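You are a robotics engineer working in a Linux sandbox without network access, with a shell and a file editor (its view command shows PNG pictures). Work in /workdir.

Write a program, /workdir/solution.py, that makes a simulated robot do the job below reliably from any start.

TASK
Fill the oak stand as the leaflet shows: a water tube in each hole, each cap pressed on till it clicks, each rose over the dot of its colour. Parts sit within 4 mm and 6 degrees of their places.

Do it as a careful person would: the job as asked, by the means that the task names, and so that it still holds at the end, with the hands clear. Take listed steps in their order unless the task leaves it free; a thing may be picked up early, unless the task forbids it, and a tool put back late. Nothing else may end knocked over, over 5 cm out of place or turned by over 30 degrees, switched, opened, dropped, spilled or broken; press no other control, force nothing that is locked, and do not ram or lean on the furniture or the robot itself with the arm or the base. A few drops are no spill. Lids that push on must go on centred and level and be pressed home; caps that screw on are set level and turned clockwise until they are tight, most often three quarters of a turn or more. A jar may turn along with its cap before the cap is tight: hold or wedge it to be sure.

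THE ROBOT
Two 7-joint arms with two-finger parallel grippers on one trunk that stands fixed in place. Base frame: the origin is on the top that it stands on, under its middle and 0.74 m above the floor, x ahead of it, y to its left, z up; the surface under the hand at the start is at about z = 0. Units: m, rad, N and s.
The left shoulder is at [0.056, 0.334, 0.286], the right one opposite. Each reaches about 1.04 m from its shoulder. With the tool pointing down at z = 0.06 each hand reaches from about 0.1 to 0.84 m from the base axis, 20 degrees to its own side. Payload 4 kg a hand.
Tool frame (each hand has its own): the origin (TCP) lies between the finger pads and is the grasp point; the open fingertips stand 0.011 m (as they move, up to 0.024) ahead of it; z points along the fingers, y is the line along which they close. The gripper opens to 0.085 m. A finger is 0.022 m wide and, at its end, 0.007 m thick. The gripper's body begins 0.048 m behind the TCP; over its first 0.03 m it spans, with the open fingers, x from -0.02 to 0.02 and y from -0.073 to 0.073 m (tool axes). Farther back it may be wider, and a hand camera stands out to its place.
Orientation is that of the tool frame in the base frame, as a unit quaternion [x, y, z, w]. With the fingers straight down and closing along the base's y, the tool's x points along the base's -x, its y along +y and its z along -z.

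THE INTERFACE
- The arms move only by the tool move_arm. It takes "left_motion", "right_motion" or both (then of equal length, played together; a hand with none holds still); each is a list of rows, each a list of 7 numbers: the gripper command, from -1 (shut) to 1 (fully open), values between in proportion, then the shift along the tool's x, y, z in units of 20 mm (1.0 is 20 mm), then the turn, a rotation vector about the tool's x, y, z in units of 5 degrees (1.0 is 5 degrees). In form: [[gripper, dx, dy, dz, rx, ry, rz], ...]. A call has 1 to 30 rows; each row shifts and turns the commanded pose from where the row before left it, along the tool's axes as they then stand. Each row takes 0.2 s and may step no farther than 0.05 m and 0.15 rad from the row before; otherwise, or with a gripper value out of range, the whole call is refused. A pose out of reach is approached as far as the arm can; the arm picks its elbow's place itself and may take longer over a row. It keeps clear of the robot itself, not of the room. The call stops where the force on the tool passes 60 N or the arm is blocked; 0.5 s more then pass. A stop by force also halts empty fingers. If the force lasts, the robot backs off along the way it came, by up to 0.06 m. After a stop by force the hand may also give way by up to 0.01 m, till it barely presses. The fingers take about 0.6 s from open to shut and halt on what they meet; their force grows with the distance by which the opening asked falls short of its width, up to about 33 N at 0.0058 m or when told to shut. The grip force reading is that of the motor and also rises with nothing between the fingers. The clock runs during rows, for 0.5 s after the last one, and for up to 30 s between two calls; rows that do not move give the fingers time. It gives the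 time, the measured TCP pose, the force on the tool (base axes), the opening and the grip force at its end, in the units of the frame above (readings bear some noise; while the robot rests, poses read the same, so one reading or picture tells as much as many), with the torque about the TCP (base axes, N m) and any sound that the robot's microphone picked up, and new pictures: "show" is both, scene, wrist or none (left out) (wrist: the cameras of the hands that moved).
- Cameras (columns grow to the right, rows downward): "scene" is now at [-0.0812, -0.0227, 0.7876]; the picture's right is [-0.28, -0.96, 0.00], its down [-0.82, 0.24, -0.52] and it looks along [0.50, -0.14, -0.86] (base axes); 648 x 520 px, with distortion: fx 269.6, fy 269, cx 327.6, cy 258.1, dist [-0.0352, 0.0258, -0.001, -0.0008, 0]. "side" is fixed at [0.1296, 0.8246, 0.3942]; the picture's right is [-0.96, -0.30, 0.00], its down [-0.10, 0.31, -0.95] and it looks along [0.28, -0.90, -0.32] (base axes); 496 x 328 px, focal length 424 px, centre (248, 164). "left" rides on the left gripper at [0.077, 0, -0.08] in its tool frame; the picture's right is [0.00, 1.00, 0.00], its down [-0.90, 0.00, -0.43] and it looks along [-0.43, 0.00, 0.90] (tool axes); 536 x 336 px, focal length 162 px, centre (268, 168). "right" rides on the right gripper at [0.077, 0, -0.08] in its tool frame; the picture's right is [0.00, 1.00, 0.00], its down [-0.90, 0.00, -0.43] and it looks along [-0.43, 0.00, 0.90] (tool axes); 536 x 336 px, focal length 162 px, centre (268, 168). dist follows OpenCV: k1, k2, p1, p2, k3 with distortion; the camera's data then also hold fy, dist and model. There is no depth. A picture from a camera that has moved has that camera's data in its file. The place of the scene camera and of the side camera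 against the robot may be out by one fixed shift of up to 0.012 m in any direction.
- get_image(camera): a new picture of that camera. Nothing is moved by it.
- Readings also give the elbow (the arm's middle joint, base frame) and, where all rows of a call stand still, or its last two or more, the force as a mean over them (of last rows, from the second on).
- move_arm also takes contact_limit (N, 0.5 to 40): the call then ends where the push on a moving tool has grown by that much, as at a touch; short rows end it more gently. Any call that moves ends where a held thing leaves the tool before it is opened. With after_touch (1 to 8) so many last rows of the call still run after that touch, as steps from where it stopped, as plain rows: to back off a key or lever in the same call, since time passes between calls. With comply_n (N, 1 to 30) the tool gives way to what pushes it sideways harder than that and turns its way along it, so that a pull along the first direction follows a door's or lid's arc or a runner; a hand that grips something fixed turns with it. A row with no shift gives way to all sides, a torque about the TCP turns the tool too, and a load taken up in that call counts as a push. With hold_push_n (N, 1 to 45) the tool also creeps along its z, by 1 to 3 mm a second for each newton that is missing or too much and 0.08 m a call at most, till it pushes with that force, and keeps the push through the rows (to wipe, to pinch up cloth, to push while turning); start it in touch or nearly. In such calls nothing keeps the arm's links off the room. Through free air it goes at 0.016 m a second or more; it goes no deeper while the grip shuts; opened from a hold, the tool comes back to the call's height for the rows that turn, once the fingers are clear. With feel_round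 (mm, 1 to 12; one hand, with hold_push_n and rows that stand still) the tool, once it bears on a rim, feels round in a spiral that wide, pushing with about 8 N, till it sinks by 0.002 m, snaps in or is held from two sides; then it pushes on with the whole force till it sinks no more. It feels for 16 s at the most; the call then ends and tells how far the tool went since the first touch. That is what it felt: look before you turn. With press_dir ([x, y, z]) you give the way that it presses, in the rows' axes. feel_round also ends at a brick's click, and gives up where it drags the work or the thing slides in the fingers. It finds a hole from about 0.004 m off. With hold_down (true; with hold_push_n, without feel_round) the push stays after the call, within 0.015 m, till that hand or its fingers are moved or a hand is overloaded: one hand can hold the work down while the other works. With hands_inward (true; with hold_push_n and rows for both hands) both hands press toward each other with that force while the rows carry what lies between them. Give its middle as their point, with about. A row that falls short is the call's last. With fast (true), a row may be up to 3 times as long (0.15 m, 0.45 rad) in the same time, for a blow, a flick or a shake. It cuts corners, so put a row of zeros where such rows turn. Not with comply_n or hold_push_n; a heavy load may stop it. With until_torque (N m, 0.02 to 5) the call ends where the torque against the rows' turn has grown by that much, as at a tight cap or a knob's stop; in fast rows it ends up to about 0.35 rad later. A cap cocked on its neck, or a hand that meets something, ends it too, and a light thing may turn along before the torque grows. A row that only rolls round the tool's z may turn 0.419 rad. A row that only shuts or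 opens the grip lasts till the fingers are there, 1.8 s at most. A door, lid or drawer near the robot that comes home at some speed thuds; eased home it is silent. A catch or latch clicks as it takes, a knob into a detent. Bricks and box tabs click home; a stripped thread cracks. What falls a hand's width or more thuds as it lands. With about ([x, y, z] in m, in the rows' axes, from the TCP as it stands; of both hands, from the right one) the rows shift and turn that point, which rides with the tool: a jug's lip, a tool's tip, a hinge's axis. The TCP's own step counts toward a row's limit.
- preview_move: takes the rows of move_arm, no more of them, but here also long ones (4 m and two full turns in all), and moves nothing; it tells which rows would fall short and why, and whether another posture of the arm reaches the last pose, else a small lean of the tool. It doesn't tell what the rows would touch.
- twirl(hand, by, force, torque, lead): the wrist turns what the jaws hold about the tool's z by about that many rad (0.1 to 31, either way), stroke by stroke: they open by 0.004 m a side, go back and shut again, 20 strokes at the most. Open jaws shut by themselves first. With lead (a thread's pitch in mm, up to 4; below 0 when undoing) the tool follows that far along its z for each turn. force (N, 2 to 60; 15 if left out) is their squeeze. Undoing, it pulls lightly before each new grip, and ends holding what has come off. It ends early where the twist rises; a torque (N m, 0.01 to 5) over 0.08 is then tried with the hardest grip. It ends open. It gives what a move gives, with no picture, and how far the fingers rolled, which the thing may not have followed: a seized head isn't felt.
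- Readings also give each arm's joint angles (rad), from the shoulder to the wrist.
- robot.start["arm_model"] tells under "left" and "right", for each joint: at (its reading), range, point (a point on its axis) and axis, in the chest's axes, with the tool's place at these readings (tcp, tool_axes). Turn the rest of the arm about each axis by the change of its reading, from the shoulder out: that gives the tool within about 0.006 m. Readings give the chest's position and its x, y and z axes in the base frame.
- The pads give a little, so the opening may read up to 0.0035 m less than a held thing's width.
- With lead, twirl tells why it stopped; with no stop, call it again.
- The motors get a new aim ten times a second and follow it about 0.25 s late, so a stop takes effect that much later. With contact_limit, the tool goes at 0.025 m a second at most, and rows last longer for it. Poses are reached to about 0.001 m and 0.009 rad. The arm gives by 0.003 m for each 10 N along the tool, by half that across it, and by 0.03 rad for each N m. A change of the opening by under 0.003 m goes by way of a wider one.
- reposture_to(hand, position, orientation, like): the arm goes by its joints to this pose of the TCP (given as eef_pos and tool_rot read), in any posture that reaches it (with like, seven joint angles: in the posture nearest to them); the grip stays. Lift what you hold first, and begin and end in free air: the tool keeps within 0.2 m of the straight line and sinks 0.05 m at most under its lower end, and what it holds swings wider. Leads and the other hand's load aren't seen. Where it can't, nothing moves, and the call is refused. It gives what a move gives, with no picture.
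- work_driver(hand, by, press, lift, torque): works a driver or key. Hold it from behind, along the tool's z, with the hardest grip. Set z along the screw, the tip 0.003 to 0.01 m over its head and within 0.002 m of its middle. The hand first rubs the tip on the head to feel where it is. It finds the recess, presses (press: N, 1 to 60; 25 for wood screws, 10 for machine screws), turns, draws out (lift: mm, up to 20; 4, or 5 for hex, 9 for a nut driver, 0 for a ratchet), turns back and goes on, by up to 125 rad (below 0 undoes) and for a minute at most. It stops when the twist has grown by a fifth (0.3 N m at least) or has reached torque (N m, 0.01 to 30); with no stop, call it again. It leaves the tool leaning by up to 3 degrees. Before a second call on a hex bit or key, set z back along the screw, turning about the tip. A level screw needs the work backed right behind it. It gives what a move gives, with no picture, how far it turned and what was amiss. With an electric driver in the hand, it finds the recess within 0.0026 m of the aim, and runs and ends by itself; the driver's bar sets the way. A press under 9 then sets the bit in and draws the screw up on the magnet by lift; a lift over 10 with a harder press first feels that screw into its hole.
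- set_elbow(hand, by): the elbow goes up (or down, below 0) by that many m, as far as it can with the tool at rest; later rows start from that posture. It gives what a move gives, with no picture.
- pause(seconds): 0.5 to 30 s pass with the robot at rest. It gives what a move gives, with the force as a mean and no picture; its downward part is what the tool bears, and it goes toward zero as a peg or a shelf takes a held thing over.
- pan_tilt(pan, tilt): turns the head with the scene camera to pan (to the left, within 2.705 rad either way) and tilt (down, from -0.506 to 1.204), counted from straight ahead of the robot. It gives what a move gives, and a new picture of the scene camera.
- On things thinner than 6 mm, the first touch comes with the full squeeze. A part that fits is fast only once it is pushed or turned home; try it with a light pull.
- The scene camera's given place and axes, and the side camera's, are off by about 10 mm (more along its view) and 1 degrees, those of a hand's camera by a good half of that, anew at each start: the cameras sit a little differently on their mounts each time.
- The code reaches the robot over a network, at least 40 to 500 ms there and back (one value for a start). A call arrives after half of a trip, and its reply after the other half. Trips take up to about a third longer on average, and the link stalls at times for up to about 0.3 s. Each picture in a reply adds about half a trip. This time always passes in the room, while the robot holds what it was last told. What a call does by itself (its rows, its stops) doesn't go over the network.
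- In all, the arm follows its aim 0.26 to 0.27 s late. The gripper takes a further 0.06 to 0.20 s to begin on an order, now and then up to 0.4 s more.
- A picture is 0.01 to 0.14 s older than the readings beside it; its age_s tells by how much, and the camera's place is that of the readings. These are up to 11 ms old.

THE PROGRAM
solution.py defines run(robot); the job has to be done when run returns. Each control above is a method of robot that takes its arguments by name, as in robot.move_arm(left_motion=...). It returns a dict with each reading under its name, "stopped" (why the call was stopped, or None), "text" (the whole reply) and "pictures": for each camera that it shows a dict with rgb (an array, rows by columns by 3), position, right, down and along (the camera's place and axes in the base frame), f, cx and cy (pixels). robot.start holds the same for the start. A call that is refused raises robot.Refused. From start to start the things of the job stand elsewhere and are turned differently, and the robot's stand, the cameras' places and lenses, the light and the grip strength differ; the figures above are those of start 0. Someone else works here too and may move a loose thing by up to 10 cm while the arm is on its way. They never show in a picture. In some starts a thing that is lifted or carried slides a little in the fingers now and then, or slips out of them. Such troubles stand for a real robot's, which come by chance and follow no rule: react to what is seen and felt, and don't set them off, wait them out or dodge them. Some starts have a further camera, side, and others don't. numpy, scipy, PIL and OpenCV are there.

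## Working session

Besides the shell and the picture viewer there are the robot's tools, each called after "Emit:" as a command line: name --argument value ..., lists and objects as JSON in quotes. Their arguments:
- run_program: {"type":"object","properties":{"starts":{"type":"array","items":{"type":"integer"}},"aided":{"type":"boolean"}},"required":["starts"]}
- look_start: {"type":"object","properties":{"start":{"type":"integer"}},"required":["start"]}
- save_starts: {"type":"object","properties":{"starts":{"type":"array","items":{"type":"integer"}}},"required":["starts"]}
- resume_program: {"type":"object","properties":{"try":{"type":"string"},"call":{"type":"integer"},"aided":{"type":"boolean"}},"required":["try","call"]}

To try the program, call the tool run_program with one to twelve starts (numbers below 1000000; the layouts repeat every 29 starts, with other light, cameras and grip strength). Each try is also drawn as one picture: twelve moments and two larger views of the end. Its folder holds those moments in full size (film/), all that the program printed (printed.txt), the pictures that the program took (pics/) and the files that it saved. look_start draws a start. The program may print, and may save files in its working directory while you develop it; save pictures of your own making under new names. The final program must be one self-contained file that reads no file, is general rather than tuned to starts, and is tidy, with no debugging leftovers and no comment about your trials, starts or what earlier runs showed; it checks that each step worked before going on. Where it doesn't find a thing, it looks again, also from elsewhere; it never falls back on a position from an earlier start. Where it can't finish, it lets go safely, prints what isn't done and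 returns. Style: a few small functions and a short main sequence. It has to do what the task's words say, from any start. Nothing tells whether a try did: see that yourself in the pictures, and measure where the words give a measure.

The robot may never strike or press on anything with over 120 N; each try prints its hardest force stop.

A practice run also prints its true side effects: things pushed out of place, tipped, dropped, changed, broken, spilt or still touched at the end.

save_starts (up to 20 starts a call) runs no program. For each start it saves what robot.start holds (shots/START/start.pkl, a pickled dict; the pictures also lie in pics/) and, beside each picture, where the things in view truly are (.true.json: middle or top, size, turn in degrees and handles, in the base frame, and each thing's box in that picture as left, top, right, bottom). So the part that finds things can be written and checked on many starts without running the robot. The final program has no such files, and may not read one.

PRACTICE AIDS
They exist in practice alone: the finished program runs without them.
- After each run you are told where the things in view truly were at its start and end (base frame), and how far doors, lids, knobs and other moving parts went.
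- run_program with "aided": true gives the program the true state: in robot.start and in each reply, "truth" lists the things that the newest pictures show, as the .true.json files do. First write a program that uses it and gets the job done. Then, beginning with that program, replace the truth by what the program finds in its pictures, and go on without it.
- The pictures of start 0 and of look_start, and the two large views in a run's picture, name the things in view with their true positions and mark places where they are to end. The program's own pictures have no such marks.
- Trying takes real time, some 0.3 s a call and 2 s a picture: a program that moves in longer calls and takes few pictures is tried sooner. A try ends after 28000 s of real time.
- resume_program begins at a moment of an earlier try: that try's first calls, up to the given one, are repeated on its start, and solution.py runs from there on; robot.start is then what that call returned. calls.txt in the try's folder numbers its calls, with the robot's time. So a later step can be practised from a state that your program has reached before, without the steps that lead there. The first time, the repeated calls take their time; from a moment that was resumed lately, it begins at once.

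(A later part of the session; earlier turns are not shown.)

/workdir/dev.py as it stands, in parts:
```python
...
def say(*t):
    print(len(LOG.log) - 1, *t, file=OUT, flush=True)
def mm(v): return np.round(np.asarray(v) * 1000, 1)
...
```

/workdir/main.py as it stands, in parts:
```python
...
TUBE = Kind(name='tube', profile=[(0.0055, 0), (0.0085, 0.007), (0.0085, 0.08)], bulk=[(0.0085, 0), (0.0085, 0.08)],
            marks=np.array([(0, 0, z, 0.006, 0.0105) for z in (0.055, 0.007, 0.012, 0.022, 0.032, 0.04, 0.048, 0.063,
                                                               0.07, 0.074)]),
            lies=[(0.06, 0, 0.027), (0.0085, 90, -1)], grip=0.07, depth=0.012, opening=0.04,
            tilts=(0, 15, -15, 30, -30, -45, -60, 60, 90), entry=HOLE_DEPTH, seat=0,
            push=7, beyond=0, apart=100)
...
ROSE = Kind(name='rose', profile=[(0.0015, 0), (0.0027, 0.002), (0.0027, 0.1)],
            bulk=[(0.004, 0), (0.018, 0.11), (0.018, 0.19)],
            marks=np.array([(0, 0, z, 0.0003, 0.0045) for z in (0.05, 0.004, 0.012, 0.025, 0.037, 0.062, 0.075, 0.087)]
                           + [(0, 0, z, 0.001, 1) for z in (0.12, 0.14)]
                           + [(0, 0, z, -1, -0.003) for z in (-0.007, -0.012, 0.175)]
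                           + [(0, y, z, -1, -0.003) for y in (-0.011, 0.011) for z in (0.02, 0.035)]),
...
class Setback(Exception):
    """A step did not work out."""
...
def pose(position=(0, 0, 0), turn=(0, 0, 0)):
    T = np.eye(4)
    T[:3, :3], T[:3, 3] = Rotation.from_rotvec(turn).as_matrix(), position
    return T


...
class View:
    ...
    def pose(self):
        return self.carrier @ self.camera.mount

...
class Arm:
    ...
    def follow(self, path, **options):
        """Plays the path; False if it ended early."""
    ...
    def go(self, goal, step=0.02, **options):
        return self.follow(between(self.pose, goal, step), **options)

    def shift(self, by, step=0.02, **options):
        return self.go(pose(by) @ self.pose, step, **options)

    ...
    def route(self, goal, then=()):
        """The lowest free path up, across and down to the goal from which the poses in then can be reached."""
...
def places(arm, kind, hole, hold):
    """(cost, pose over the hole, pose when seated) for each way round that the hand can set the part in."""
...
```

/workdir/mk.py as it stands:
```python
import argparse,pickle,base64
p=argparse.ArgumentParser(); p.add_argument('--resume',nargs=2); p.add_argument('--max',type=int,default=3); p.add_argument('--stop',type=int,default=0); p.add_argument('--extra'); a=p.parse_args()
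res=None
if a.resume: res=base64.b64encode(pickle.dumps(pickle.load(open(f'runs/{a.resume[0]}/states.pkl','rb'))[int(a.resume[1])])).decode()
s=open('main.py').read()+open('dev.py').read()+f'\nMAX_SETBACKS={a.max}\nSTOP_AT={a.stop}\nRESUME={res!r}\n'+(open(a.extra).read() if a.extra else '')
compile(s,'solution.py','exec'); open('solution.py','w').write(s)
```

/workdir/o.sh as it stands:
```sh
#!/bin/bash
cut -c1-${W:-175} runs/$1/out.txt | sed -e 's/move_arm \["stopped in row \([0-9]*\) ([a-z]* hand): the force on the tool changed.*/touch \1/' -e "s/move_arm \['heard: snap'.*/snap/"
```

```bash
cd /workdir && cat > drop.py <<'E'

DROPS = {('tube', 4): 0.45, ('rose', 0): 0.7, ('rose', 2): 0.45}
_carry = carry
def carry(arm, kind, hole, hold):
    share = DROPS.pop((kind.name, hole), None)
    if share is None: return _carry(arm, kind, hole, hold)
    paths = (arm.route(over, [seated]) for _, over, seated in places(arm, kind, hole, hold)[:12])
    path = next((path for path in paths if path), None)
    k = max(int(len(path) * share), 1)
    arm.follow(path[:k])
    if kind is TUBE: arm.go(arm.pose @ pose(turn=Y * (0.35 if arm.pose[2, 0] < 0 else -0.35)))
    arm.opening = 0.06; arm.follow([arm.pose] * 2)
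    say('DROPPED', mm(arm.pose[:3, 3]))
    raise Setback('dropped on purpose')

TIPS = {1: 0.021, 4: -0.021}
_release = release
def release(arm, kind, hole, hold):
    _release(arm, kind, hole, hold)
    if kind is ROSE and hole in TIPS:
        by = arm.pose[:3, 1] * TIPS.pop(hole)
        arm.shift(by, 0.003); arm.shift(-by, 0.003); say('TIPPED')
E
python3 mk.py --max 12 --extra drop.py
```

```text
(no output)
```

Emit:
run_program --starts '[12,20]' --aided true

```text
start 12: the program ran to its end; ended at 1646 s after 796 calls; force stops 0; side effects: tube vial2 is still touched; picture: runs/041_start12/film.png
truly, at the start (base frame, m): water tube middle [0.207, 0.282, 0.045], turned -76.0 degrees; single rose middle [0.445, -0.44, 0.027], turned -100.0 degrees; water tube middle [0.22, 0.228, 0.045], turned -76.0 degrees; single rose middle [0.484, -0.217, 0.026], turned -93.0 degrees; water tube middle [0.234, 0.174, 0.045], turned -76.0 degrees; single rose middle [0.431, -0.513, 0.027], turned -99.0 degrees; water tube middle [0.268, 0.269, 0.045], turned -76.0 degrees; single rose middle [0.471, -0.296, 0.027], turned -102.0 degrees; water tube middle [0.281, 0.215, 0.045], turned -76.0 degrees; single rose middle [0.458, -0.367, 0.029], turned -97.0 degrees; pierced cap middle [0.388, 0.156, 0.007], turned -23.0 degrees; pierced cap middle [0.432, -0.086, 0.009], turned -129.0 degrees; pierced cap middle [0.414, 0.048, 0.011], turned 34.0 degrees; pierced cap middle [0.361, -0.136, 0.007], turned -159.0 degrees; pierced cap middle [0.336, 0.112, 0.007], turned -15.0 degrees; leaflet middle [0.594, 0.082, 0.133], turned -91.0 degrees
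truly, at the end (base frame, m): water tube middle [0.265, 0.015, 0.052], turned -26.0 degrees; single rose middle [0.445, -0.44, 0.027], turned -100.0 degrees; water tube middle [0.265, -0.129, 0.052], turned -71.0 degrees; single rose middle [0.485, -0.217, 0.026], turned -93.0 degrees; water tube middle [0.371, -0.037, 0.072], turned 77.0 degrees; single rose middle [0.431, -0.513, 0.027], turned -99.0 degrees; water tube middle [0.265, -0.057, 0.052], turned -75.0 degrees; single rose middle [0.471, -0.296, 0.027], turned -102.0 degrees; water tube middle [0.265, -0.201, 0.052], turned -106.0 degrees; single rose middle [0.458, -0.367, 0.029], turned -97.0 degrees; pierced cap middle [0.388, 0.156, 0.007], turned -23.0 degrees; pierced cap middle [0.422, -0.091, 0.009], turned -110.0 degrees; pierced cap middle [0.4, 0.047, 0.011], turned 34.0 degrees; pierced cap middle [0.361, -0.136, 0.007], turned -159.0 degrees; pierced cap middle [0.336, 0.112, 0.007], turned -15.0 degrees; cork mat middle [0.387, 0.0, 0.002], turned -90.0 degrees
hole 5: dropped on purpose
hole 5: the tube is not where it was seen
hole 5: the tube did not get to the stand
hole 5: the tube did not get to the stand
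hole 5: the tube is not where it was seen
hole 5: the tube did not get to the stand
hole 5: the tube did not get to the stand
hole 5: the tube did not get to the stand
hole 5: the tube did not get to the stand
hole 5: the tube did not get to the stand
hole 5: there is no room at the tube
hole 5: the tube did not get to the stand
stopped early

start 20: the program ran to its end; ended at 2229 s after 1076 calls; force stops 0; side effects: none; picture: runs/041_start20/film.png
truly, at the start (base frame, m): water tube middle [0.177, 0.222, 0.045], turned -55.0 degrees; single rose middle [0.341, -0.492, 0.027], turned -94.0 degrees; water tube middle [0.209, 0.176, 0.045], turned -55.0 degrees; single rose middle [0.356, -0.265, 0.026], turned -87.0 degrees; water tube middle [0.241, 0.13, 0.045], turned -55.0 degrees; single rose middle [0.335, -0.566, 0.027], turned -93.0 degrees; water tube middle [0.239, 0.231, 0.045], turned -55.0 degrees; single rose middle [0.351, -0.345, 0.027], turned -95.0 degrees; water tube middle [0.271, 0.185, 0.045], turned -55.0 degrees; single rose middle [0.346, -0.418, 0.029], turned -91.0 degrees; pierced cap middle [0.228, -0.134, 0.007], turned -61.0 degrees; pierced cap middle [0.367, -0.029, 0.007], turned -142.0 degrees; pierced cap middle [0.378, 0.075, 0.007], turned 108.0 degrees; pierced cap middle [0.384, 0.194, 0.007], turned -62.0 degrees; pierced cap middle [0.326, 0.05, 0.009], turned 122.0 degrees; leaflet middle [0.521, 0.034, 0.133], turned -91.0 degrees
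truly, at the end (base frame, m): water tube middle [0.166, -0.108, 0.052], turned -9.0 degrees; single rose middle [0.285, -0.116, 0.024], turned 143.0 degrees; water tube middle [0.165, -0.253, 0.052], turned 0.0 degrees; single rose middle [0.356, -0.265, 0.026], turned -87.0 degrees; water tube middle [0.165, -0.325, 0.052], turned -150.0 degrees; single rose middle [0.335, -0.566, 0.027], turned -93.0 degrees; water tube middle [0.166, -0.036, 0.052], turned -40.0 degrees; single rose middle [0.351, -0.345, 0.027], turned -95.0 degrees; water tube middle [0.166, -0.179, 0.052], turned -68.0 degrees; single rose middle [0.346, -0.418, 0.029], turned -91.0 degrees; pierced cap middle [0.165, -0.325, 0.09], turned -65.0 degrees; pierced cap middle [0.33, -0.211, 0.007], turned 58.0 degrees; pierced cap middle [0.166, -0.108, 0.09], turned 94.0 degrees; pierced cap middle [0.166, -0.036, 0.09], turned -68.0 degrees; pierced cap middle [0.166, -0.179, 0.09], turned 132.0 degrees; cork mat middle [0.256, -0.014, 0.002], turned -96.0 degrees
hole 5: dropped on purpose
hole 5: the tube did not get to the stand
hole 5: the tube did not get to the stand
hole 5: the tube did not get to the stand
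hole 5: the tube did not come up
hole 5: there is no room at the tube
hole 5: there is no room at the tube
hole 5: the tube did not get to the stand
hole 5: the tube did not get to the stand
hole 5: there is no room at the tube
hole 5: the tube did not get to the stand
hole 4: the cap did not go in
not done: the cap of hole 4 from the left has not clicked
stopped early
```

```bash
cd /workdir; W=250 ./o.sh 041_start12 | grep -v -E "watch|seated|STATE|RECOUNT|STOCK|measure" | cut -c1-170 | sed -n '/DROPPED/,$p' | head -70
```

```text
210 DROPPED [381.4  -6.  160.3]
210 SETBACK dropped on purpose
247 PICK tube 4 left (30, 0) [395. 165.   5.] lean 0.0@0 t=459
251 SETBACK the tube is not where it was seen
276   look_again [303.   20.    8.5] lean 90.0@-13 err [-11.1   2.8  -3.5] true tilt 90
276   hollow 1.27
280 PICK tube 4 right (10, 90) [394.   -1.9   8.5] lean 90.0@164 t=537
281   look_again [393.3  -3.5   8.5] lean 90.0@166 err [ 1.4 -2.1 -3.5] true tilt 90
284   look_again [392.6  -2.3  11.5] lean 90.1@167 err [ 0.7 -1.  -0.5] true tilt 90
288   picked 16.0 36.8
288 SETBACK the tube did not get to the stand
291     . touch 10
293   set_down [410.1 -48.1  11.3] lean 90.2@167
328   look_again [325.  -28.    8.5] lean 90.0@-12 err [-6.9  2.5 -3.5] true tilt 90
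328   hollow 1.38
331   look_again [413.5 -52.    8.5] lean 90.0@167 err [ 3.5 -4.1 -3.5] true tilt 90
331   hollow 6.43
333 PICK tube 4 right (0, 90) [412.  -50.2   8.5] lean 90.0@168 t=649
334   look_again [412.  -49.6   8.5] lean 90.0@168 err [ 1.9 -2.  -3.5] true tilt 90
337   look_again [410.8 -48.7  12. ] lean 88.8@167 err [ 0.7 -1.   0.8] true tilt 90
341   picked 16.1 36.7
341 SETBACK the tube did not get to the stand
344     . touch 9
346   set_down [410.2 -17.8  11.4] lean 88.9@167
382 PICK tube 4 left (90, 15) [ 502.5 -222.5    5. ] lean 0.0@0 t=752
383 SETBACK the tube is not where it was seen
418   look_again [324.3   2.2   8.5] lean 90.0@-12 err [-7.6  3.8 -3.5] true tilt 90
418   hollow 1.38
421   look_again [417.1 -18.    8.5] lean 90.0@167 err [ 7.   0.8 -3.5] true tilt 90
421   hollow 2.33
424 PICK tube 4 right (10, 90) [414.  -19.4   8.5] lean 90.0@164 t=849
425   look_again [411.2 -20.3   8.5] lean 90.0@167 err [ 1.1 -1.5 -3.5] true tilt 90
428   look_again [410.4 -18.9  12. ] lean 89.2@167 err [ 0.4 -0.1  0.6] true tilt 90
432   picked 16.4 37.0
432 SETBACK the tube did not get to the stand
435     . touch 9
437   set_down [407.5 -49.2  11.6] lean 89.1@167
472   look_again [321.1 -28.4   8.5] lean 90.0@-12 err [-7.8  3.2 -3.5] true tilt 90
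472   hollow 1.33
475   look_again [412.1 -52.9   8.5] lean 90.0@167 err [ 5.1 -4.  -3.5] true tilt 90
475   hollow 4.75
480 PICK tube 4 left (350, 90) [406.  -51.1   8.5] lean 90.0@160 t=972
481   look_again [409.  -50.5   8.5] lean 90.0@167 err [ 2.  -1.7 -3.5] true tilt 90
484   look_again [407.7 -49.4  11.8] lean 88.6@167 err [ 0.7 -0.7  0.7] true tilt 90
488   picked 16.6 36.5
488 SETBACK the tube did not get to the stand
491     . touch 9
493   set_down [410.3 -50.1  11.7] lean 88.6@167
526   look_again [413.7 -53.6   8.5] lean 90.0@167 err [ 3.7 -3.8 -3.5] true tilt 90
526   hollow 5.35
529   look_again [324.7 -29.2   8.5] lean 90.0@-12 err [-7.1  3.5 -3.5] true tilt 90
529   hollow 1.32
531 PICK tube 4 right (175, 90) [407.9 -52.7   8.5] lean 90.0@164 t=1077
532   look_again [411.2 -50.9   8.5] lean 90.0@168 err [ 1.1 -1.3 -3.5] true tilt 90
535   look_again [410.2 -50.   12.2] lean 88.8@168 err [ 0.1 -0.4  1. ] true tilt 90
539   picked 15.9 36.3
539 SETBACK the tube did not get to the stand
542     . touch 9
544   set_down [407.1 -48.6  11.9] lean 88.7@168
579   look_again [321.2 -28.4   8.5] lean 90.0@-12 err [-7.7  3.2 -3.5] true tilt 90
579   hollow 1.29
582   look_again [411.1 -52.6   8.5] lean 90.0@167 err [ 4.1 -3.7 -3.5] true tilt 90
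582   hollow 6.88
588 PICK tube 4 left (350, 90) [411.5 -49.4   8.5] lean 90.0@164 t=1204
589   look_again [409.2 -49.6   8.5] lean 90.0@167 err [ 2.2 -0.8 -3.5] true tilt 90
592   look_again [408.1 -48.9  11.1] lean 89.5@167 err [ 1.1 -0.1 -0.6] true tilt 90
596   picked 16.6 37.4
596 SETBACK the tube did not get to the stand
599     . touch 10
601   set_down [409.7 -49.1  10.6] lean 89.5@167
```

```bash
cd /workdir && W=250 ./o.sh 041_start20 | grep -v -E "watch|seated|STATE|STOCK|measure|look_again" | cut -c1-170 | sed -n '/DROPPED/,$p' | head -130
```

```text
194 DROPPED [274.2 -50.1 158.7]
194 SETBACK dropped on purpose
205 RECOUNT [1, 1, 1, 1, 0]
232   hollow 1.24
236 PICK tube 4 left (180, 90) [287.4 -51.3   8.5] lean 90.0@176 t=462
244   picked 15.5 37.7
244 SETBACK the tube did not get to the stand
247     . touch 9
249   set_down [320.4 -43.2  10.8] lean 89.2@176
258 RECOUNT [1, 1, 1, 1, 0]
283   hollow 3.86
289   hollow 1.27
293 PICK tube 4 right (190, 90) [319.9 -41.3   8.5] lean 90.0@176 t=590
301   picked 16.5 37.8
301 SETBACK the tube did not get to the stand
304     . touch 9
306   set_down [320.7 -43.5  12.8] lean 88.8@175
316 RECOUNT [1, 1, 1, 1, 0]
344   hollow 2.80
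349 PICK tube 4 left (180, 90) [242.6 -38.7   8.5] lean 90.0@-4 t=718
357   picked 15.5 37.8
357 SETBACK the tube did not get to the stand
360     . touch 10
362   set_down [240.2  -6.7  10.9] lean 88.0@-5
370 RECOUNT [1, 1, 1, 1, 0]
394 PICK tube 4 right (300, 30) [377.5 200.    5. ] lean 0.0@0 t=812
403 SETBACK the tube did not come up
414 RECOUNT [1, 1, 1, 1, 0]
439   hollow 3.24
443 SETBACK there is no room at the tube
446     . touch 9
448 RAKE [322.4 -11.3   8.5] lean 90.0@176 err [ 5.5 19.5 -3.5] true tilt 90
458 RECOUNT [1, 1, 1, 1, 0]
486   hollow 3.21
486 SETBACK there is no room at the tube
489     . touch 9
491 RAKE [240.1 -26.2   8.5] lean 90.0@-4 err [ 4.  11.  -3.5] true tilt 90
501 RECOUNT [1, 1, 1, 1, 0]
526   hollow 1.27
529   hollow 2.00
534 PICK tube 4 left (10, 90) [317.4 -44.2   8.5] lean 90.0@176 t=1146
542   picked 16.2 37.7
542 SETBACK the tube did not get to the stand
545     . touch 10
547   set_down [322.8 -42.4  12.1] lean 88.1@176
555 RECOUNT [1, 1, 1, 1, 0]
580   hollow 4.17
587   hollow 1.31
591 PICK tube 4 right (190, 90) [322.4 -41.3   8.5] lean 90.0@176 t=1275
599   picked 16.1 37.4
599 SETBACK the tube did not get to the stand
602     . touch 10
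604   set_down [319.2 -13.9  11. ] lean 89.5@176
614 RECOUNT [1, 1, 1, 1, 0]
642   hollow 3.89
642 SETBACK there is no room at the tube
645     . touch 10
647 RAKE [240.1  -8.7   8.5] lean 90.0@-4 err [ 6.  18.5 -3.5] true tilt 90
657 RECOUNT [1, 1, 1, 1, 0]
682   hollow 3.83
685   hollow 1.27
689 PICK tube 4 left (190, 90) [314.9 -33.8   8.5] lean 90.0@176 t=1503
697   picked 16.4 38.0
697 SETBACK the tube did not get to the stand
700     . touch 9
702   set_down [319.6 -13.7  11.7] lean 88.9@175
711 RECOUNT [1, 1, 1, 1, 0]
738   hollow 1.30
744   hollow 3.75
747 PICK tube 4 right (190, -60) [317.4  -9.2   8.5] lean 90.0@176 t=1636
755   picked 15.8 38.0
757   carried [ 170.7 -344.5  173.6] cam -79 15.8 38.1 [-1.7  0.8 -0.9  2.3  0.   1.2 -0.7]
770     . touch 10
770   push True foot [ -0.7  -0.1 -39.4] F [-1.3, -0.9, 0.9]
800 PICK cap 0 right (0, 0) [387.5 190.    1.5] lean 0.0@0 t=1732
804   hollow 1.03
808   picked 21.9 38.0
810   carried [165.2 -35.5 157.6] cam -180 21.9 37.7 [ 0.6  0.3 -0.8  2.1  0.4  0.8  1.5]
822     . snap
822   push True foot [-0.9 -0.5 -8. ] F [-1.3, 0.8, 0.1]
832 PICK cap 1 left (15, 0) [375.   72.5   1.5] lean 0.0@0 t=1785
836   hollow 1.01
840   picked 23.9 37.5
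842   carried [ 166.4 -110.8  162.6] cam 180 23.9 38.4 [ 0.7  0.8 -1.1  1.7  0.8  1.2  1.1]
849     . snap
849   push True foot [-0.3  0.6 -8.3] F [-1.2, -0.4, 0.7]
859 PICK cap 2 left (0, 15) [322.5  45.    1.5] lean 0.0@0 t=1824
863   hollow 1.02
867   picked 25.0 37.7
869   carried [ 166.5 -181.3  165.2] cam 180 25.0 38.0 [ 0.7  1.  -1.1  1.4  0.6  1.3  1.4]
878     . snap
878   push True foot [ 0.  -0.4 -7.7] F [-0.5, -0.8, -0.5]
887 PICK cap 3 left (75, 30) [362.5 -30.    1.5] lean 0.0@0 t=1866
891   hollow 1.03
895   picked 23.5 37.6
897   carried [ 174.9 -251.5  164.3] cam 180 23.5 38.0 [ 0.8  1.2 -1.2  0.9  0.5  1.5  1.6]
926     . touch 4
927     . move_arm ['the left tool went since the first touch: [-0.0024, 0.0004, -0.0006]']
927   push False foot [-2.6 -0.3 -0.4] F [-0.2, 1.2, 7.6]
928 SETBACK the cap did not go in
933     . touch 10
935   set_down [340.8 -11.    1.5] lean 0.1@172
944 RECOUNT [2, 2, 2, 1, 1]
970 PICK cap 3 left (60, 30) [337.5 -15.    1.5] lean 0.0@0 t=2043
974   hollow 1.02
978   picked 22.3 37.7
980   carried [ 175.3 -251.4  166.3] cam -180 22.3 37.8 [ 0.8  1.3 -1.3  0.9  0.6  1.6  1.5]
1009     . touch 5
1009   push True foot [-0.8  0.5 -5.2] F [-0.8, -0.2, 0.0]
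1019     . touch 9
1036 PICK cap 4 right (0, 30) [ 225.  -135.     1.5] lean 0.0@0 t=2165
1040   hollow 1.02
1044   picked 22.3 38.0
1046   carried [ 169.7 -322.9  166.4] cam -180 22.3 38.2 [-0.9  0.5 -1.3  2.3  0.3  1.2  2.5]
1055     . snap
1055   push True foot [ 0.2  1.  -7.8] F [1.1, 0.9, 0.0]
1064 PICK rose 0 right (0, -90) [ 247.7 -486.5   32.1] lean 93.5@-4 t=2208
1072   closed 39.1 42.7 10.8
1073   picked 42.7 11.0
1076     . move_arm ['heard: thud']
1076 DROPPED [ 245.1 -182.1  255.9]
1076 SETBACK dropped on purpose
```

```bash
cd /workdir; wc -l main.py; sed -n 1,330p main.py
```

```text
1227 main.py
"""Fill the rose stand: a water tube in each hole, a cap on each tube, each rose over the dot of its colour."""
from collections import namedtuple
from itertools import product

import cv2
import numpy as np
from scipy import ndimage
from scipy.optimize import least_squares
from scipy.spatial.transform import Rotation

X, Y, Z = np.eye(3)
inv, norm = np.linalg.inv, np.linalg.norm

STAND, PITCH, HOLE_DEPTH = np.array([0.06, 0.36, 0.052]), 0.072, 0.04
FINGER_ROW = 195  # the open fingers fill a hand camera's picture from this row down
HOVER = 0.045  # a carried part is measured this far above where it enters
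LEEWAY = 0.008  # the fingers open this much wider to let go than to grip
ROSE_SQUEEZE = 10  # N; twice as much crushes a rose
HEAD_WIDTHS = {(0, 0, 0): 0.0406, (0.5, 0.3, -0.8): 0.0384, (0.8, -0.3, -0.5): 0.0378, (0, -0.7, 0.7): 0.0338}  # by hue

# A part's frame has its origin at the lower end and z along its axis.
#   profile, bulk: (radius, z) of the outline that is measured, and of all of it
#   marks: (x, y, z, least and most half width of the green there; below zero: distance from any green)
#   lies: (height of the first mark, lean in degrees, z up to which it is covered) of the ways it can lie
#   grip, depth: z at which it is held, and from there back to the tool's origin
#   opening, tilts: of the fingers before the grip, and of the hand against the axis
#   entry, seat: height over the hole's floor of the opening that takes it, and of its lower end when in place
#   push, beyond: the force that ends the way in, and how far past its seat that aims
#   apart: angle between the two cameras that measure it in the hand
Kind = namedtuple('Kind', 'name profile bulk marks lies grip depth opening tilts entry seat push beyond apart')
TUBE = Kind(name='tube', profile=[(0.0055, 0), (0.0085, 0.007), (0.0085, 0.08)], bulk=[(0.0085, 0), (0.0085, 0.08)],
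            marks=np.array([(0, 0, z, 0.006, 0.0105) for z in (0.055, 0.007, 0.012, 0.022, 0.032, 0.04, 0.048, 0.063,
                                                               0.07, 0.074)]),
            lies=[(0.06, 0, 0.027), (0.0085, 90, -1)], grip=0.07, depth=0.012, opening=0.04,
            tilts=(0, 15, -15, 30, -30, -45, -60, 60, 90), entry=HOLE_DEPTH, seat=0,
            push=7, beyond=0, apart=100)
CAP = Kind(name='cap', profile=[(0.012, 0), (0.012, 0.012), (0.011, 0.013)], bulk=[(0.012, 0), (0.012, 0.013)],
           marks=np.array([(0, 0, 0.0065, 0.007, 0.014)] * 3
                          + [(0.028 * np.cos(a), 0.028 * np.sin(a), 0.0065, -1, -0.002)
                             for a in np.arange(8) * np.pi / 4]),
           lies=[(0.008, 0, -1), (0.037, 0, -1), (0.06, 0, -1)], grip=0.0065, depth=0.016, opening=0.04,
           tilts=(0, 7, -7, 15, -15, 30, -30, 45, -45, 60), entry=0.08, seat=0.071,
           push=3, beyond=0.006, apart=155)
ROSE = Kind(name='rose', profile=[(0.0015, 0), (0.0027, 0.002), (0.0027, 0.1)],
            bulk=[(0.004, 0), (0.018, 0.11), (0.018, 0.19)],
            marks=np.array([(0, 0, z, 0.0003, 0.0045) for z in (0.05, 0.004, 0.012, 0.025, 0.037, 0.062, 0.075, 0.087)]
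                           + [(0, 0, z, 0.001, 1) for z in (0.12, 0.14)]
                           + [(0, 0, z, -1, -0.003) for z in (-0.007, -0.012, 0.175)]
                           + [(0, y, z, -1, -0.003) for y in (-0.011, 0.011) for z in (0.02, 0.035)]),
            lies=[(0.029, 93.5, -1), (0.01, 84, -1), (0.02, 72, -1), (0.05, 104, -1), (0.07, 114, -1)],
            grip=0.168, depth=0.011, opening=0.052,
            tilts=(-90, -105, -75), entry=0.084, seat=0.002,
            push=3, beyond=-0.003, apart=90)
ASKEW_CAP = CAP._replace(tilts=(-30, -45, 45, 60))
STEPS = (TUBE, CAP, ROSE)


class Setback(Exception):
    """A step did not work out."""


class Cramped(Setback):
    """The hand has no room at a loose part."""

    def __init__(self, kind, part):
        super().__init__(f'there is no room at the {kind.name}')
        self.part = part


# ---------------------------------------------------------------- geometry

def unit(v):
    return v / norm(v, axis=-1, keepdims=True)


def pose(position=(0, 0, 0), turn=(0, 0, 0)):
    T = np.eye(4)
    T[:3, :3], T[:3, 3] = Rotation.from_rotvec(turn).as_matrix(), position
    return T


def turn_of(T):
    return Rotation.from_matrix(T[:3, :3]).as_rotvec()


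def put(T, points):
    return np.asarray(points) @ T[:3, :3].T + T[:3, 3]


def heading(degrees):
    return np.array([np.cos(np.radians(degrees)), np.sin(np.radians(degrees)), 0])


def bearing(v):
    return np.degrees(np.arctan2(v[1], v[0]))


def wrap(degrees):
    return (degrees + 180) % 360 - 180


def angle(a, b):
    return np.degrees(np.arccos(np.clip(unit(a) @ unit(b), -1, 1)))


def axis_pose(foot, axis):
    """A frame with z along the axis and y level."""
    return pose(foot, Z * np.radians(bearing(axis))) @ pose(turn=Y * np.radians(angle(axis, Z)))


def hand_pose(position, yaw=0., tilt=0.):
    """Fingers down, camera towards the robot at yaw 0; a positive tilt points the fingers to the camera's side."""
    return pose(position, Z * np.radians(yaw)) @ pose(turn=Y * np.radians(180 + tilt))


def swing_and_roll(A, B):
    """The turn that brings A's z onto B's, and the roll about z that is then left."""
    swing = Rotation.align_vectors([B[:3, 2]], [A[:3, 2]])[0].as_rotvec()
    return swing, turn_of(inv(pose(turn=swing) @ A) @ B)[2]


def aligned(part, target):
    """The part moved onto the target's origin and axis, with no roll."""
    return target @ pose(turn=-Z * swing_and_roll(part, target)[1])


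def between(A, B, step=0.045, long_way=False, bow=0.):
    """Poses along the line from A to B, bowed forward by so much, rolling the short or the long way round."""
    swing, roll = swing_and_roll(A, B)
    roll -= long_way * np.copysign(2 * np.pi, roll)
    shift = B[:3, 3] - A[:3, 3]
    count = int(max((norm(shift) + np.pi * bow) / step, np.hypot(norm(swing), roll) / 0.14)) + 1
    return [pose(A[:3, 3] + shift * s + X * bow * np.sin(np.pi * s), swing * s) @ pose(-A[:3, 3]) @ A
            @ pose(turn=Z * roll * s) for s in np.arange(1, count + 1) / count]


def middle(kind, part):
    return put(part, Z * kind.bulk[-1][1] / 2)


def end_for_end(kind, part):
    return part @ pose(Z * kind.bulk[-1][1], Y * np.pi)


def corners(size):
    return np.array(list(product((-0.5, 0.5), repeat=3))) * size


def lathe(profile):
    return np.array([radius * heading(a) + height * Z for radius, height in profile for a in range(0, 360, 10)])


def box_round(kind, part, margin=0.):
    radius, length = np.max(kind.bulk, axis=0) + margin
    return part @ pose(Z * length / 2), (2 * radius, 2 * radius, length)


def box_distance(boxes, points):
    """Distance from each point to the nearest of the boxes (pose, size); below zero inside."""
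    out = np.full(np.shape(points)[:-1], np.inf)
    for T, size in boxes:
        beyond = abs(put(inv(T), points)) - np.divide(size, 2)
        out = np.minimum(out, norm(np.maximum(beyond, 0), axis=-1) + np.minimum(beyond.max(-1), 0))
    return out


def hidden(boxes, eye, points):
    """For each point, whether one of the boxes stands between it and the eye."""
    out = np.zeros(np.shape(points)[:-1], bool)
    for T, size in boxes:
        start = put(inv(T), eye)
        rays = put(inv(T), points) - start + 1e-12
        ends = np.array([(np.multiply(size, side) - start) / rays for side in (-0.5, 0.5)])
        near, far = ends.min(0).max(-1), ends.max(0).min(-1)
        out |= (near < np.minimum(far, 1)) & (far > 0)
    return out


def ground(z, step):
    x, y = np.meshgrid(np.arange(-0.05, 0.8, step), np.arange(-0.7, 0.65, step), indexing='ij')
    return np.dstack([x, y, np.full_like(x, z)])


# ---------------------------------------------------------------- pictures

class Camera:
    """A camera's place on its carrier, the error found in that and its colour cast."""

    def __init__(self, picture, carrier=np.eye(4)):
        axes = np.column_stack([picture['right'], picture['down'], picture['along']])
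        self.given = self.mount = inv(carrier) @ pose(picture['position'], Rotation.from_matrix(axes).as_rotvec())
        flat = picture['rgb'].reshape(-1, 3).astype(float)
        grey = flat[(flat.min(1) > 50) & (flat.max(1) < 220) & (np.ptp(flat, axis=1) < 0.22 * flat.max(1))]
        self.tint = np.median(grey / grey.mean(1, keepdims=True), axis=0)


class View:
    """One picture, with the colour channels that set the things off."""

    def __init__(self, picture, camera, carrier=np.eye(4), screens=()):
        self.camera, self.carrier, self.screens = camera, carrier, screens
        self.f, self.centre = picture['f'], np.array([picture['cx'], picture['cy']]) - 0.5
        self.rgb = r, g, b = (picture['rgb'] / camera.tint).astype(np.float32).transpose(2, 0, 1)
        self.light, self.green, self.wood = (r + g + b) / 3, g - (r + b) / 2, r - b
        mask = (g > r) & (cv2.GaussianBlur(g - b - 0.1 * self.light, (3, 3), 0) > 3)
        gaps, _ = ndimage.label(~mask)
        mask |= np.bincount(gaps.ravel())[gaps] < 120
        self.inset = ndimage.distance_transform_edt(mask) - ndimage.distance_transform_edt(~mask) + 0.5 - mask
        self.unclaimed = np.ones_like(self.light)

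    @property
    def pose(self):
        return self.carrier @ self.camera.mount

    def depth(self, points):
        return put(inv(self.pose), points)[..., 2]

    def project(self, points):
        p = put(inv(self.pose), points)
        return p[..., :2] / np.maximum(p[..., 2:], 1e-3) * self.f + self.centre

    def at(self, channel, points):
        return sample(channel, self.project(points))

    def sees(self, points):
        inside = (abs(self.project(points) - self.centre) < self.centre - 3).all(-1)
        return inside & ~hidden(self.screens, self.pose[:3, 3], points)

    def claim(self, points):
        """Marks the pixels of a convex body as accounted for."""
        cv2.fillConvexPoly(self.unclaimed, cv2.convexHull(np.rint(self.project(points)).astype(np.int32)), 0)

    def colour(self, points):
        return np.median([self.at(channel, points) for channel in self.rgb], axis=1)


def sample(channel, pixels):
    return ndimage.map_coordinates(channel, np.moveaxis(pixels[..., ::-1], -1, 0), order=1, cval=np.nan)


def hue(colour):
    """A colour's direction away from grey; short for a pale one."""
    chroma = colour / colour.sum() - 1 / 3
    return chroma / max(norm(chroma), 0.12)


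def outline(view, points):
    """Weights that mix a convex body's points into points along its outline, and the outward normals there."""
    pixels = view.project(points)
    order = cv2.convexHull(pixels.astype(np.float32), returnPoints=False)[:, 0]
    order = np.append(order, order[0])
    sides = np.diff(pixels[order], axis=0)
    run = np.append(0, np.cumsum(norm(sides, axis=1)))
    spots = np.linspace(0, run[-1], int(np.clip(run[-1] / 1.5, 24, 500)), endpoint=False) + 1e-3
    k = np.searchsorted(run, spots) - 1
    share = (spots - run[k]) / (run[k + 1] - run[k])
    mix, rows = np.zeros((len(k), len(points))), np.arange(len(k))
    mix[rows, order[k]], mix[rows, order[k + 1]] = 1 - share, share
    return mix, unit(sides[k][:, ::-1] * [1, -1])


def edges(channel, pixels, normals, reach):
    """Where the channel falls most steeply along each normal, and by how much."""
    t = np.arange(-reach - 1.5, reach + 1.51, 0.25)
    along = normals[:, ::-1] * [1, -1]
    profile = np.mean([sample(channel, (pixels + s * along)[:, None] + t[:, None] * normals[:, None])
                       for s in (-1, 0, 1)], axis=0)
    fall, t = np.nan_to_num(profile[:, :-8] - profile[:, 8:]), t[4:-4]
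    k = (fall * (1 - 0.3 * (t / reach) ** 2))[:, 2:-2].argmax(1) + 2
    peak = fall[np.arange(len(k)), k]
    weight = np.clip(fall - peak[:, None] / 2, 0, None) * (abs(t - t[k][:, None]) <= 2) + 1e-9
    shift = weight @ t / weight.sum(1)
    return pixels + shift[:, None] * normals, peak * (abs(shift) < reach) * np.isfinite(profile).all(1)


def fit(shape, start, views, slack, shown=(-1, 1), first_try=np.zeros(6), channel='green', reaches=(4, 3, 2, 2),
        contrast=4, cameras=()):
    """The pose near start at which a convex shape's outline follows the edges in the views.

    slack is how far it may shift and turn in its own axes, shown the span of its z that is not covered. The errors
    of the cameras listed are found along with it. Also gives for each view the share of the outline that was met.
    """
    slack = np.concatenate([slack, [0.3], *[[0.007] * 3 + [0.012] * 3 for _ in cameras]])
    free, change = slack > 0, np.zeros(len(slack))

    def placed(x):
        change[free] = x * slack[free]
        for camera, error in zip(cameras, change[7:].reshape(-1, 6)):
            camera.mount = camera.given @ pose(error[:3], error[3:])
        return start @ pose(change[:3], change[3:6])

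    def misses(x):
        T, swell = placed(x), change[6]
        return [((view.project(put(T, points)) - found) * normals).sum(1) + swell
                for view, points, normals, found, _ in seen]

    x = np.append(first_try, change[6:])[free] / slack[free]
    for reach in reaches:
        T, seen = placed(x), []
        for view in views:
            mix, normals = outline(view, put(T, shape))
            points = mix @ shape
            found, fall = edges(getattr(view, channel), view.project(put(T, points)), normals, reach)
            wanted = (points[:, 2] > shown[0]) & (points[:, 2] < shown[1]) & view.sees(put(T, points))
            good = wanted & (fall > contrast) & (view.depth(put(T, shape)).min() > 0.01)
            seen.append((view, points[good], normals[good], found[good], max(wanted.sum(), 12)))
        x = least_squares(lambda x: np.concatenate(misses(x) + [x / 2]), x, loss='cauchy', f_scale=reach / 5,
                          max_nfev=12).x
    return placed(x), np.array([np.sum(abs(miss) < 1) / item[-1] for miss, item in zip(misses(x), seen)])


def likeness(marks, turns, feet, views, tolerance=0.004):
    """For each view and pose, how well the green in the picture is as wide as the marks ask, from 0 to 1."""
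    points = np.einsum('nij,mj->nmi', turns, marks[:, :3]) + feet[:, None]
    scores = []
    for view in views:
        inset = view.at(view.inset, points) * view.depth(points) / view.f
        miss = np.maximum(marks[:, 3] - inset, inset - marks[:, 4]) / tolerance
        scores.append(1 - np.nan_to_num(np.clip(miss, 0, 1), nan=1).mean(1))
    return np.array(scores)


def search(marks, start, views, spread):
    """The shift and turn of start in its own axes, of about spread at most, that suits the marks best."""
    random, mean, width = np.random.default_rng(0), np.zeros(6), np.array(spread)
    seen = [(view, marks[view.sees(put(start, marks[:, :3]))]) for view in views]
    for tolerance in (0.02, 0.012, 0.008, 0.006, 0.004, 0.004):
        x = mean + width * random.standard_normal((2000, 6))
        turns, feet = start[:3, :3] @ Rotation.from_rotvec(x[:, 3:]).as_matrix(), put(start, x[:, :3])
        score = sum(likeness(some, turns, feet, [view], tolerance)[0] * len(some) for view, some in seen if len(some))
```

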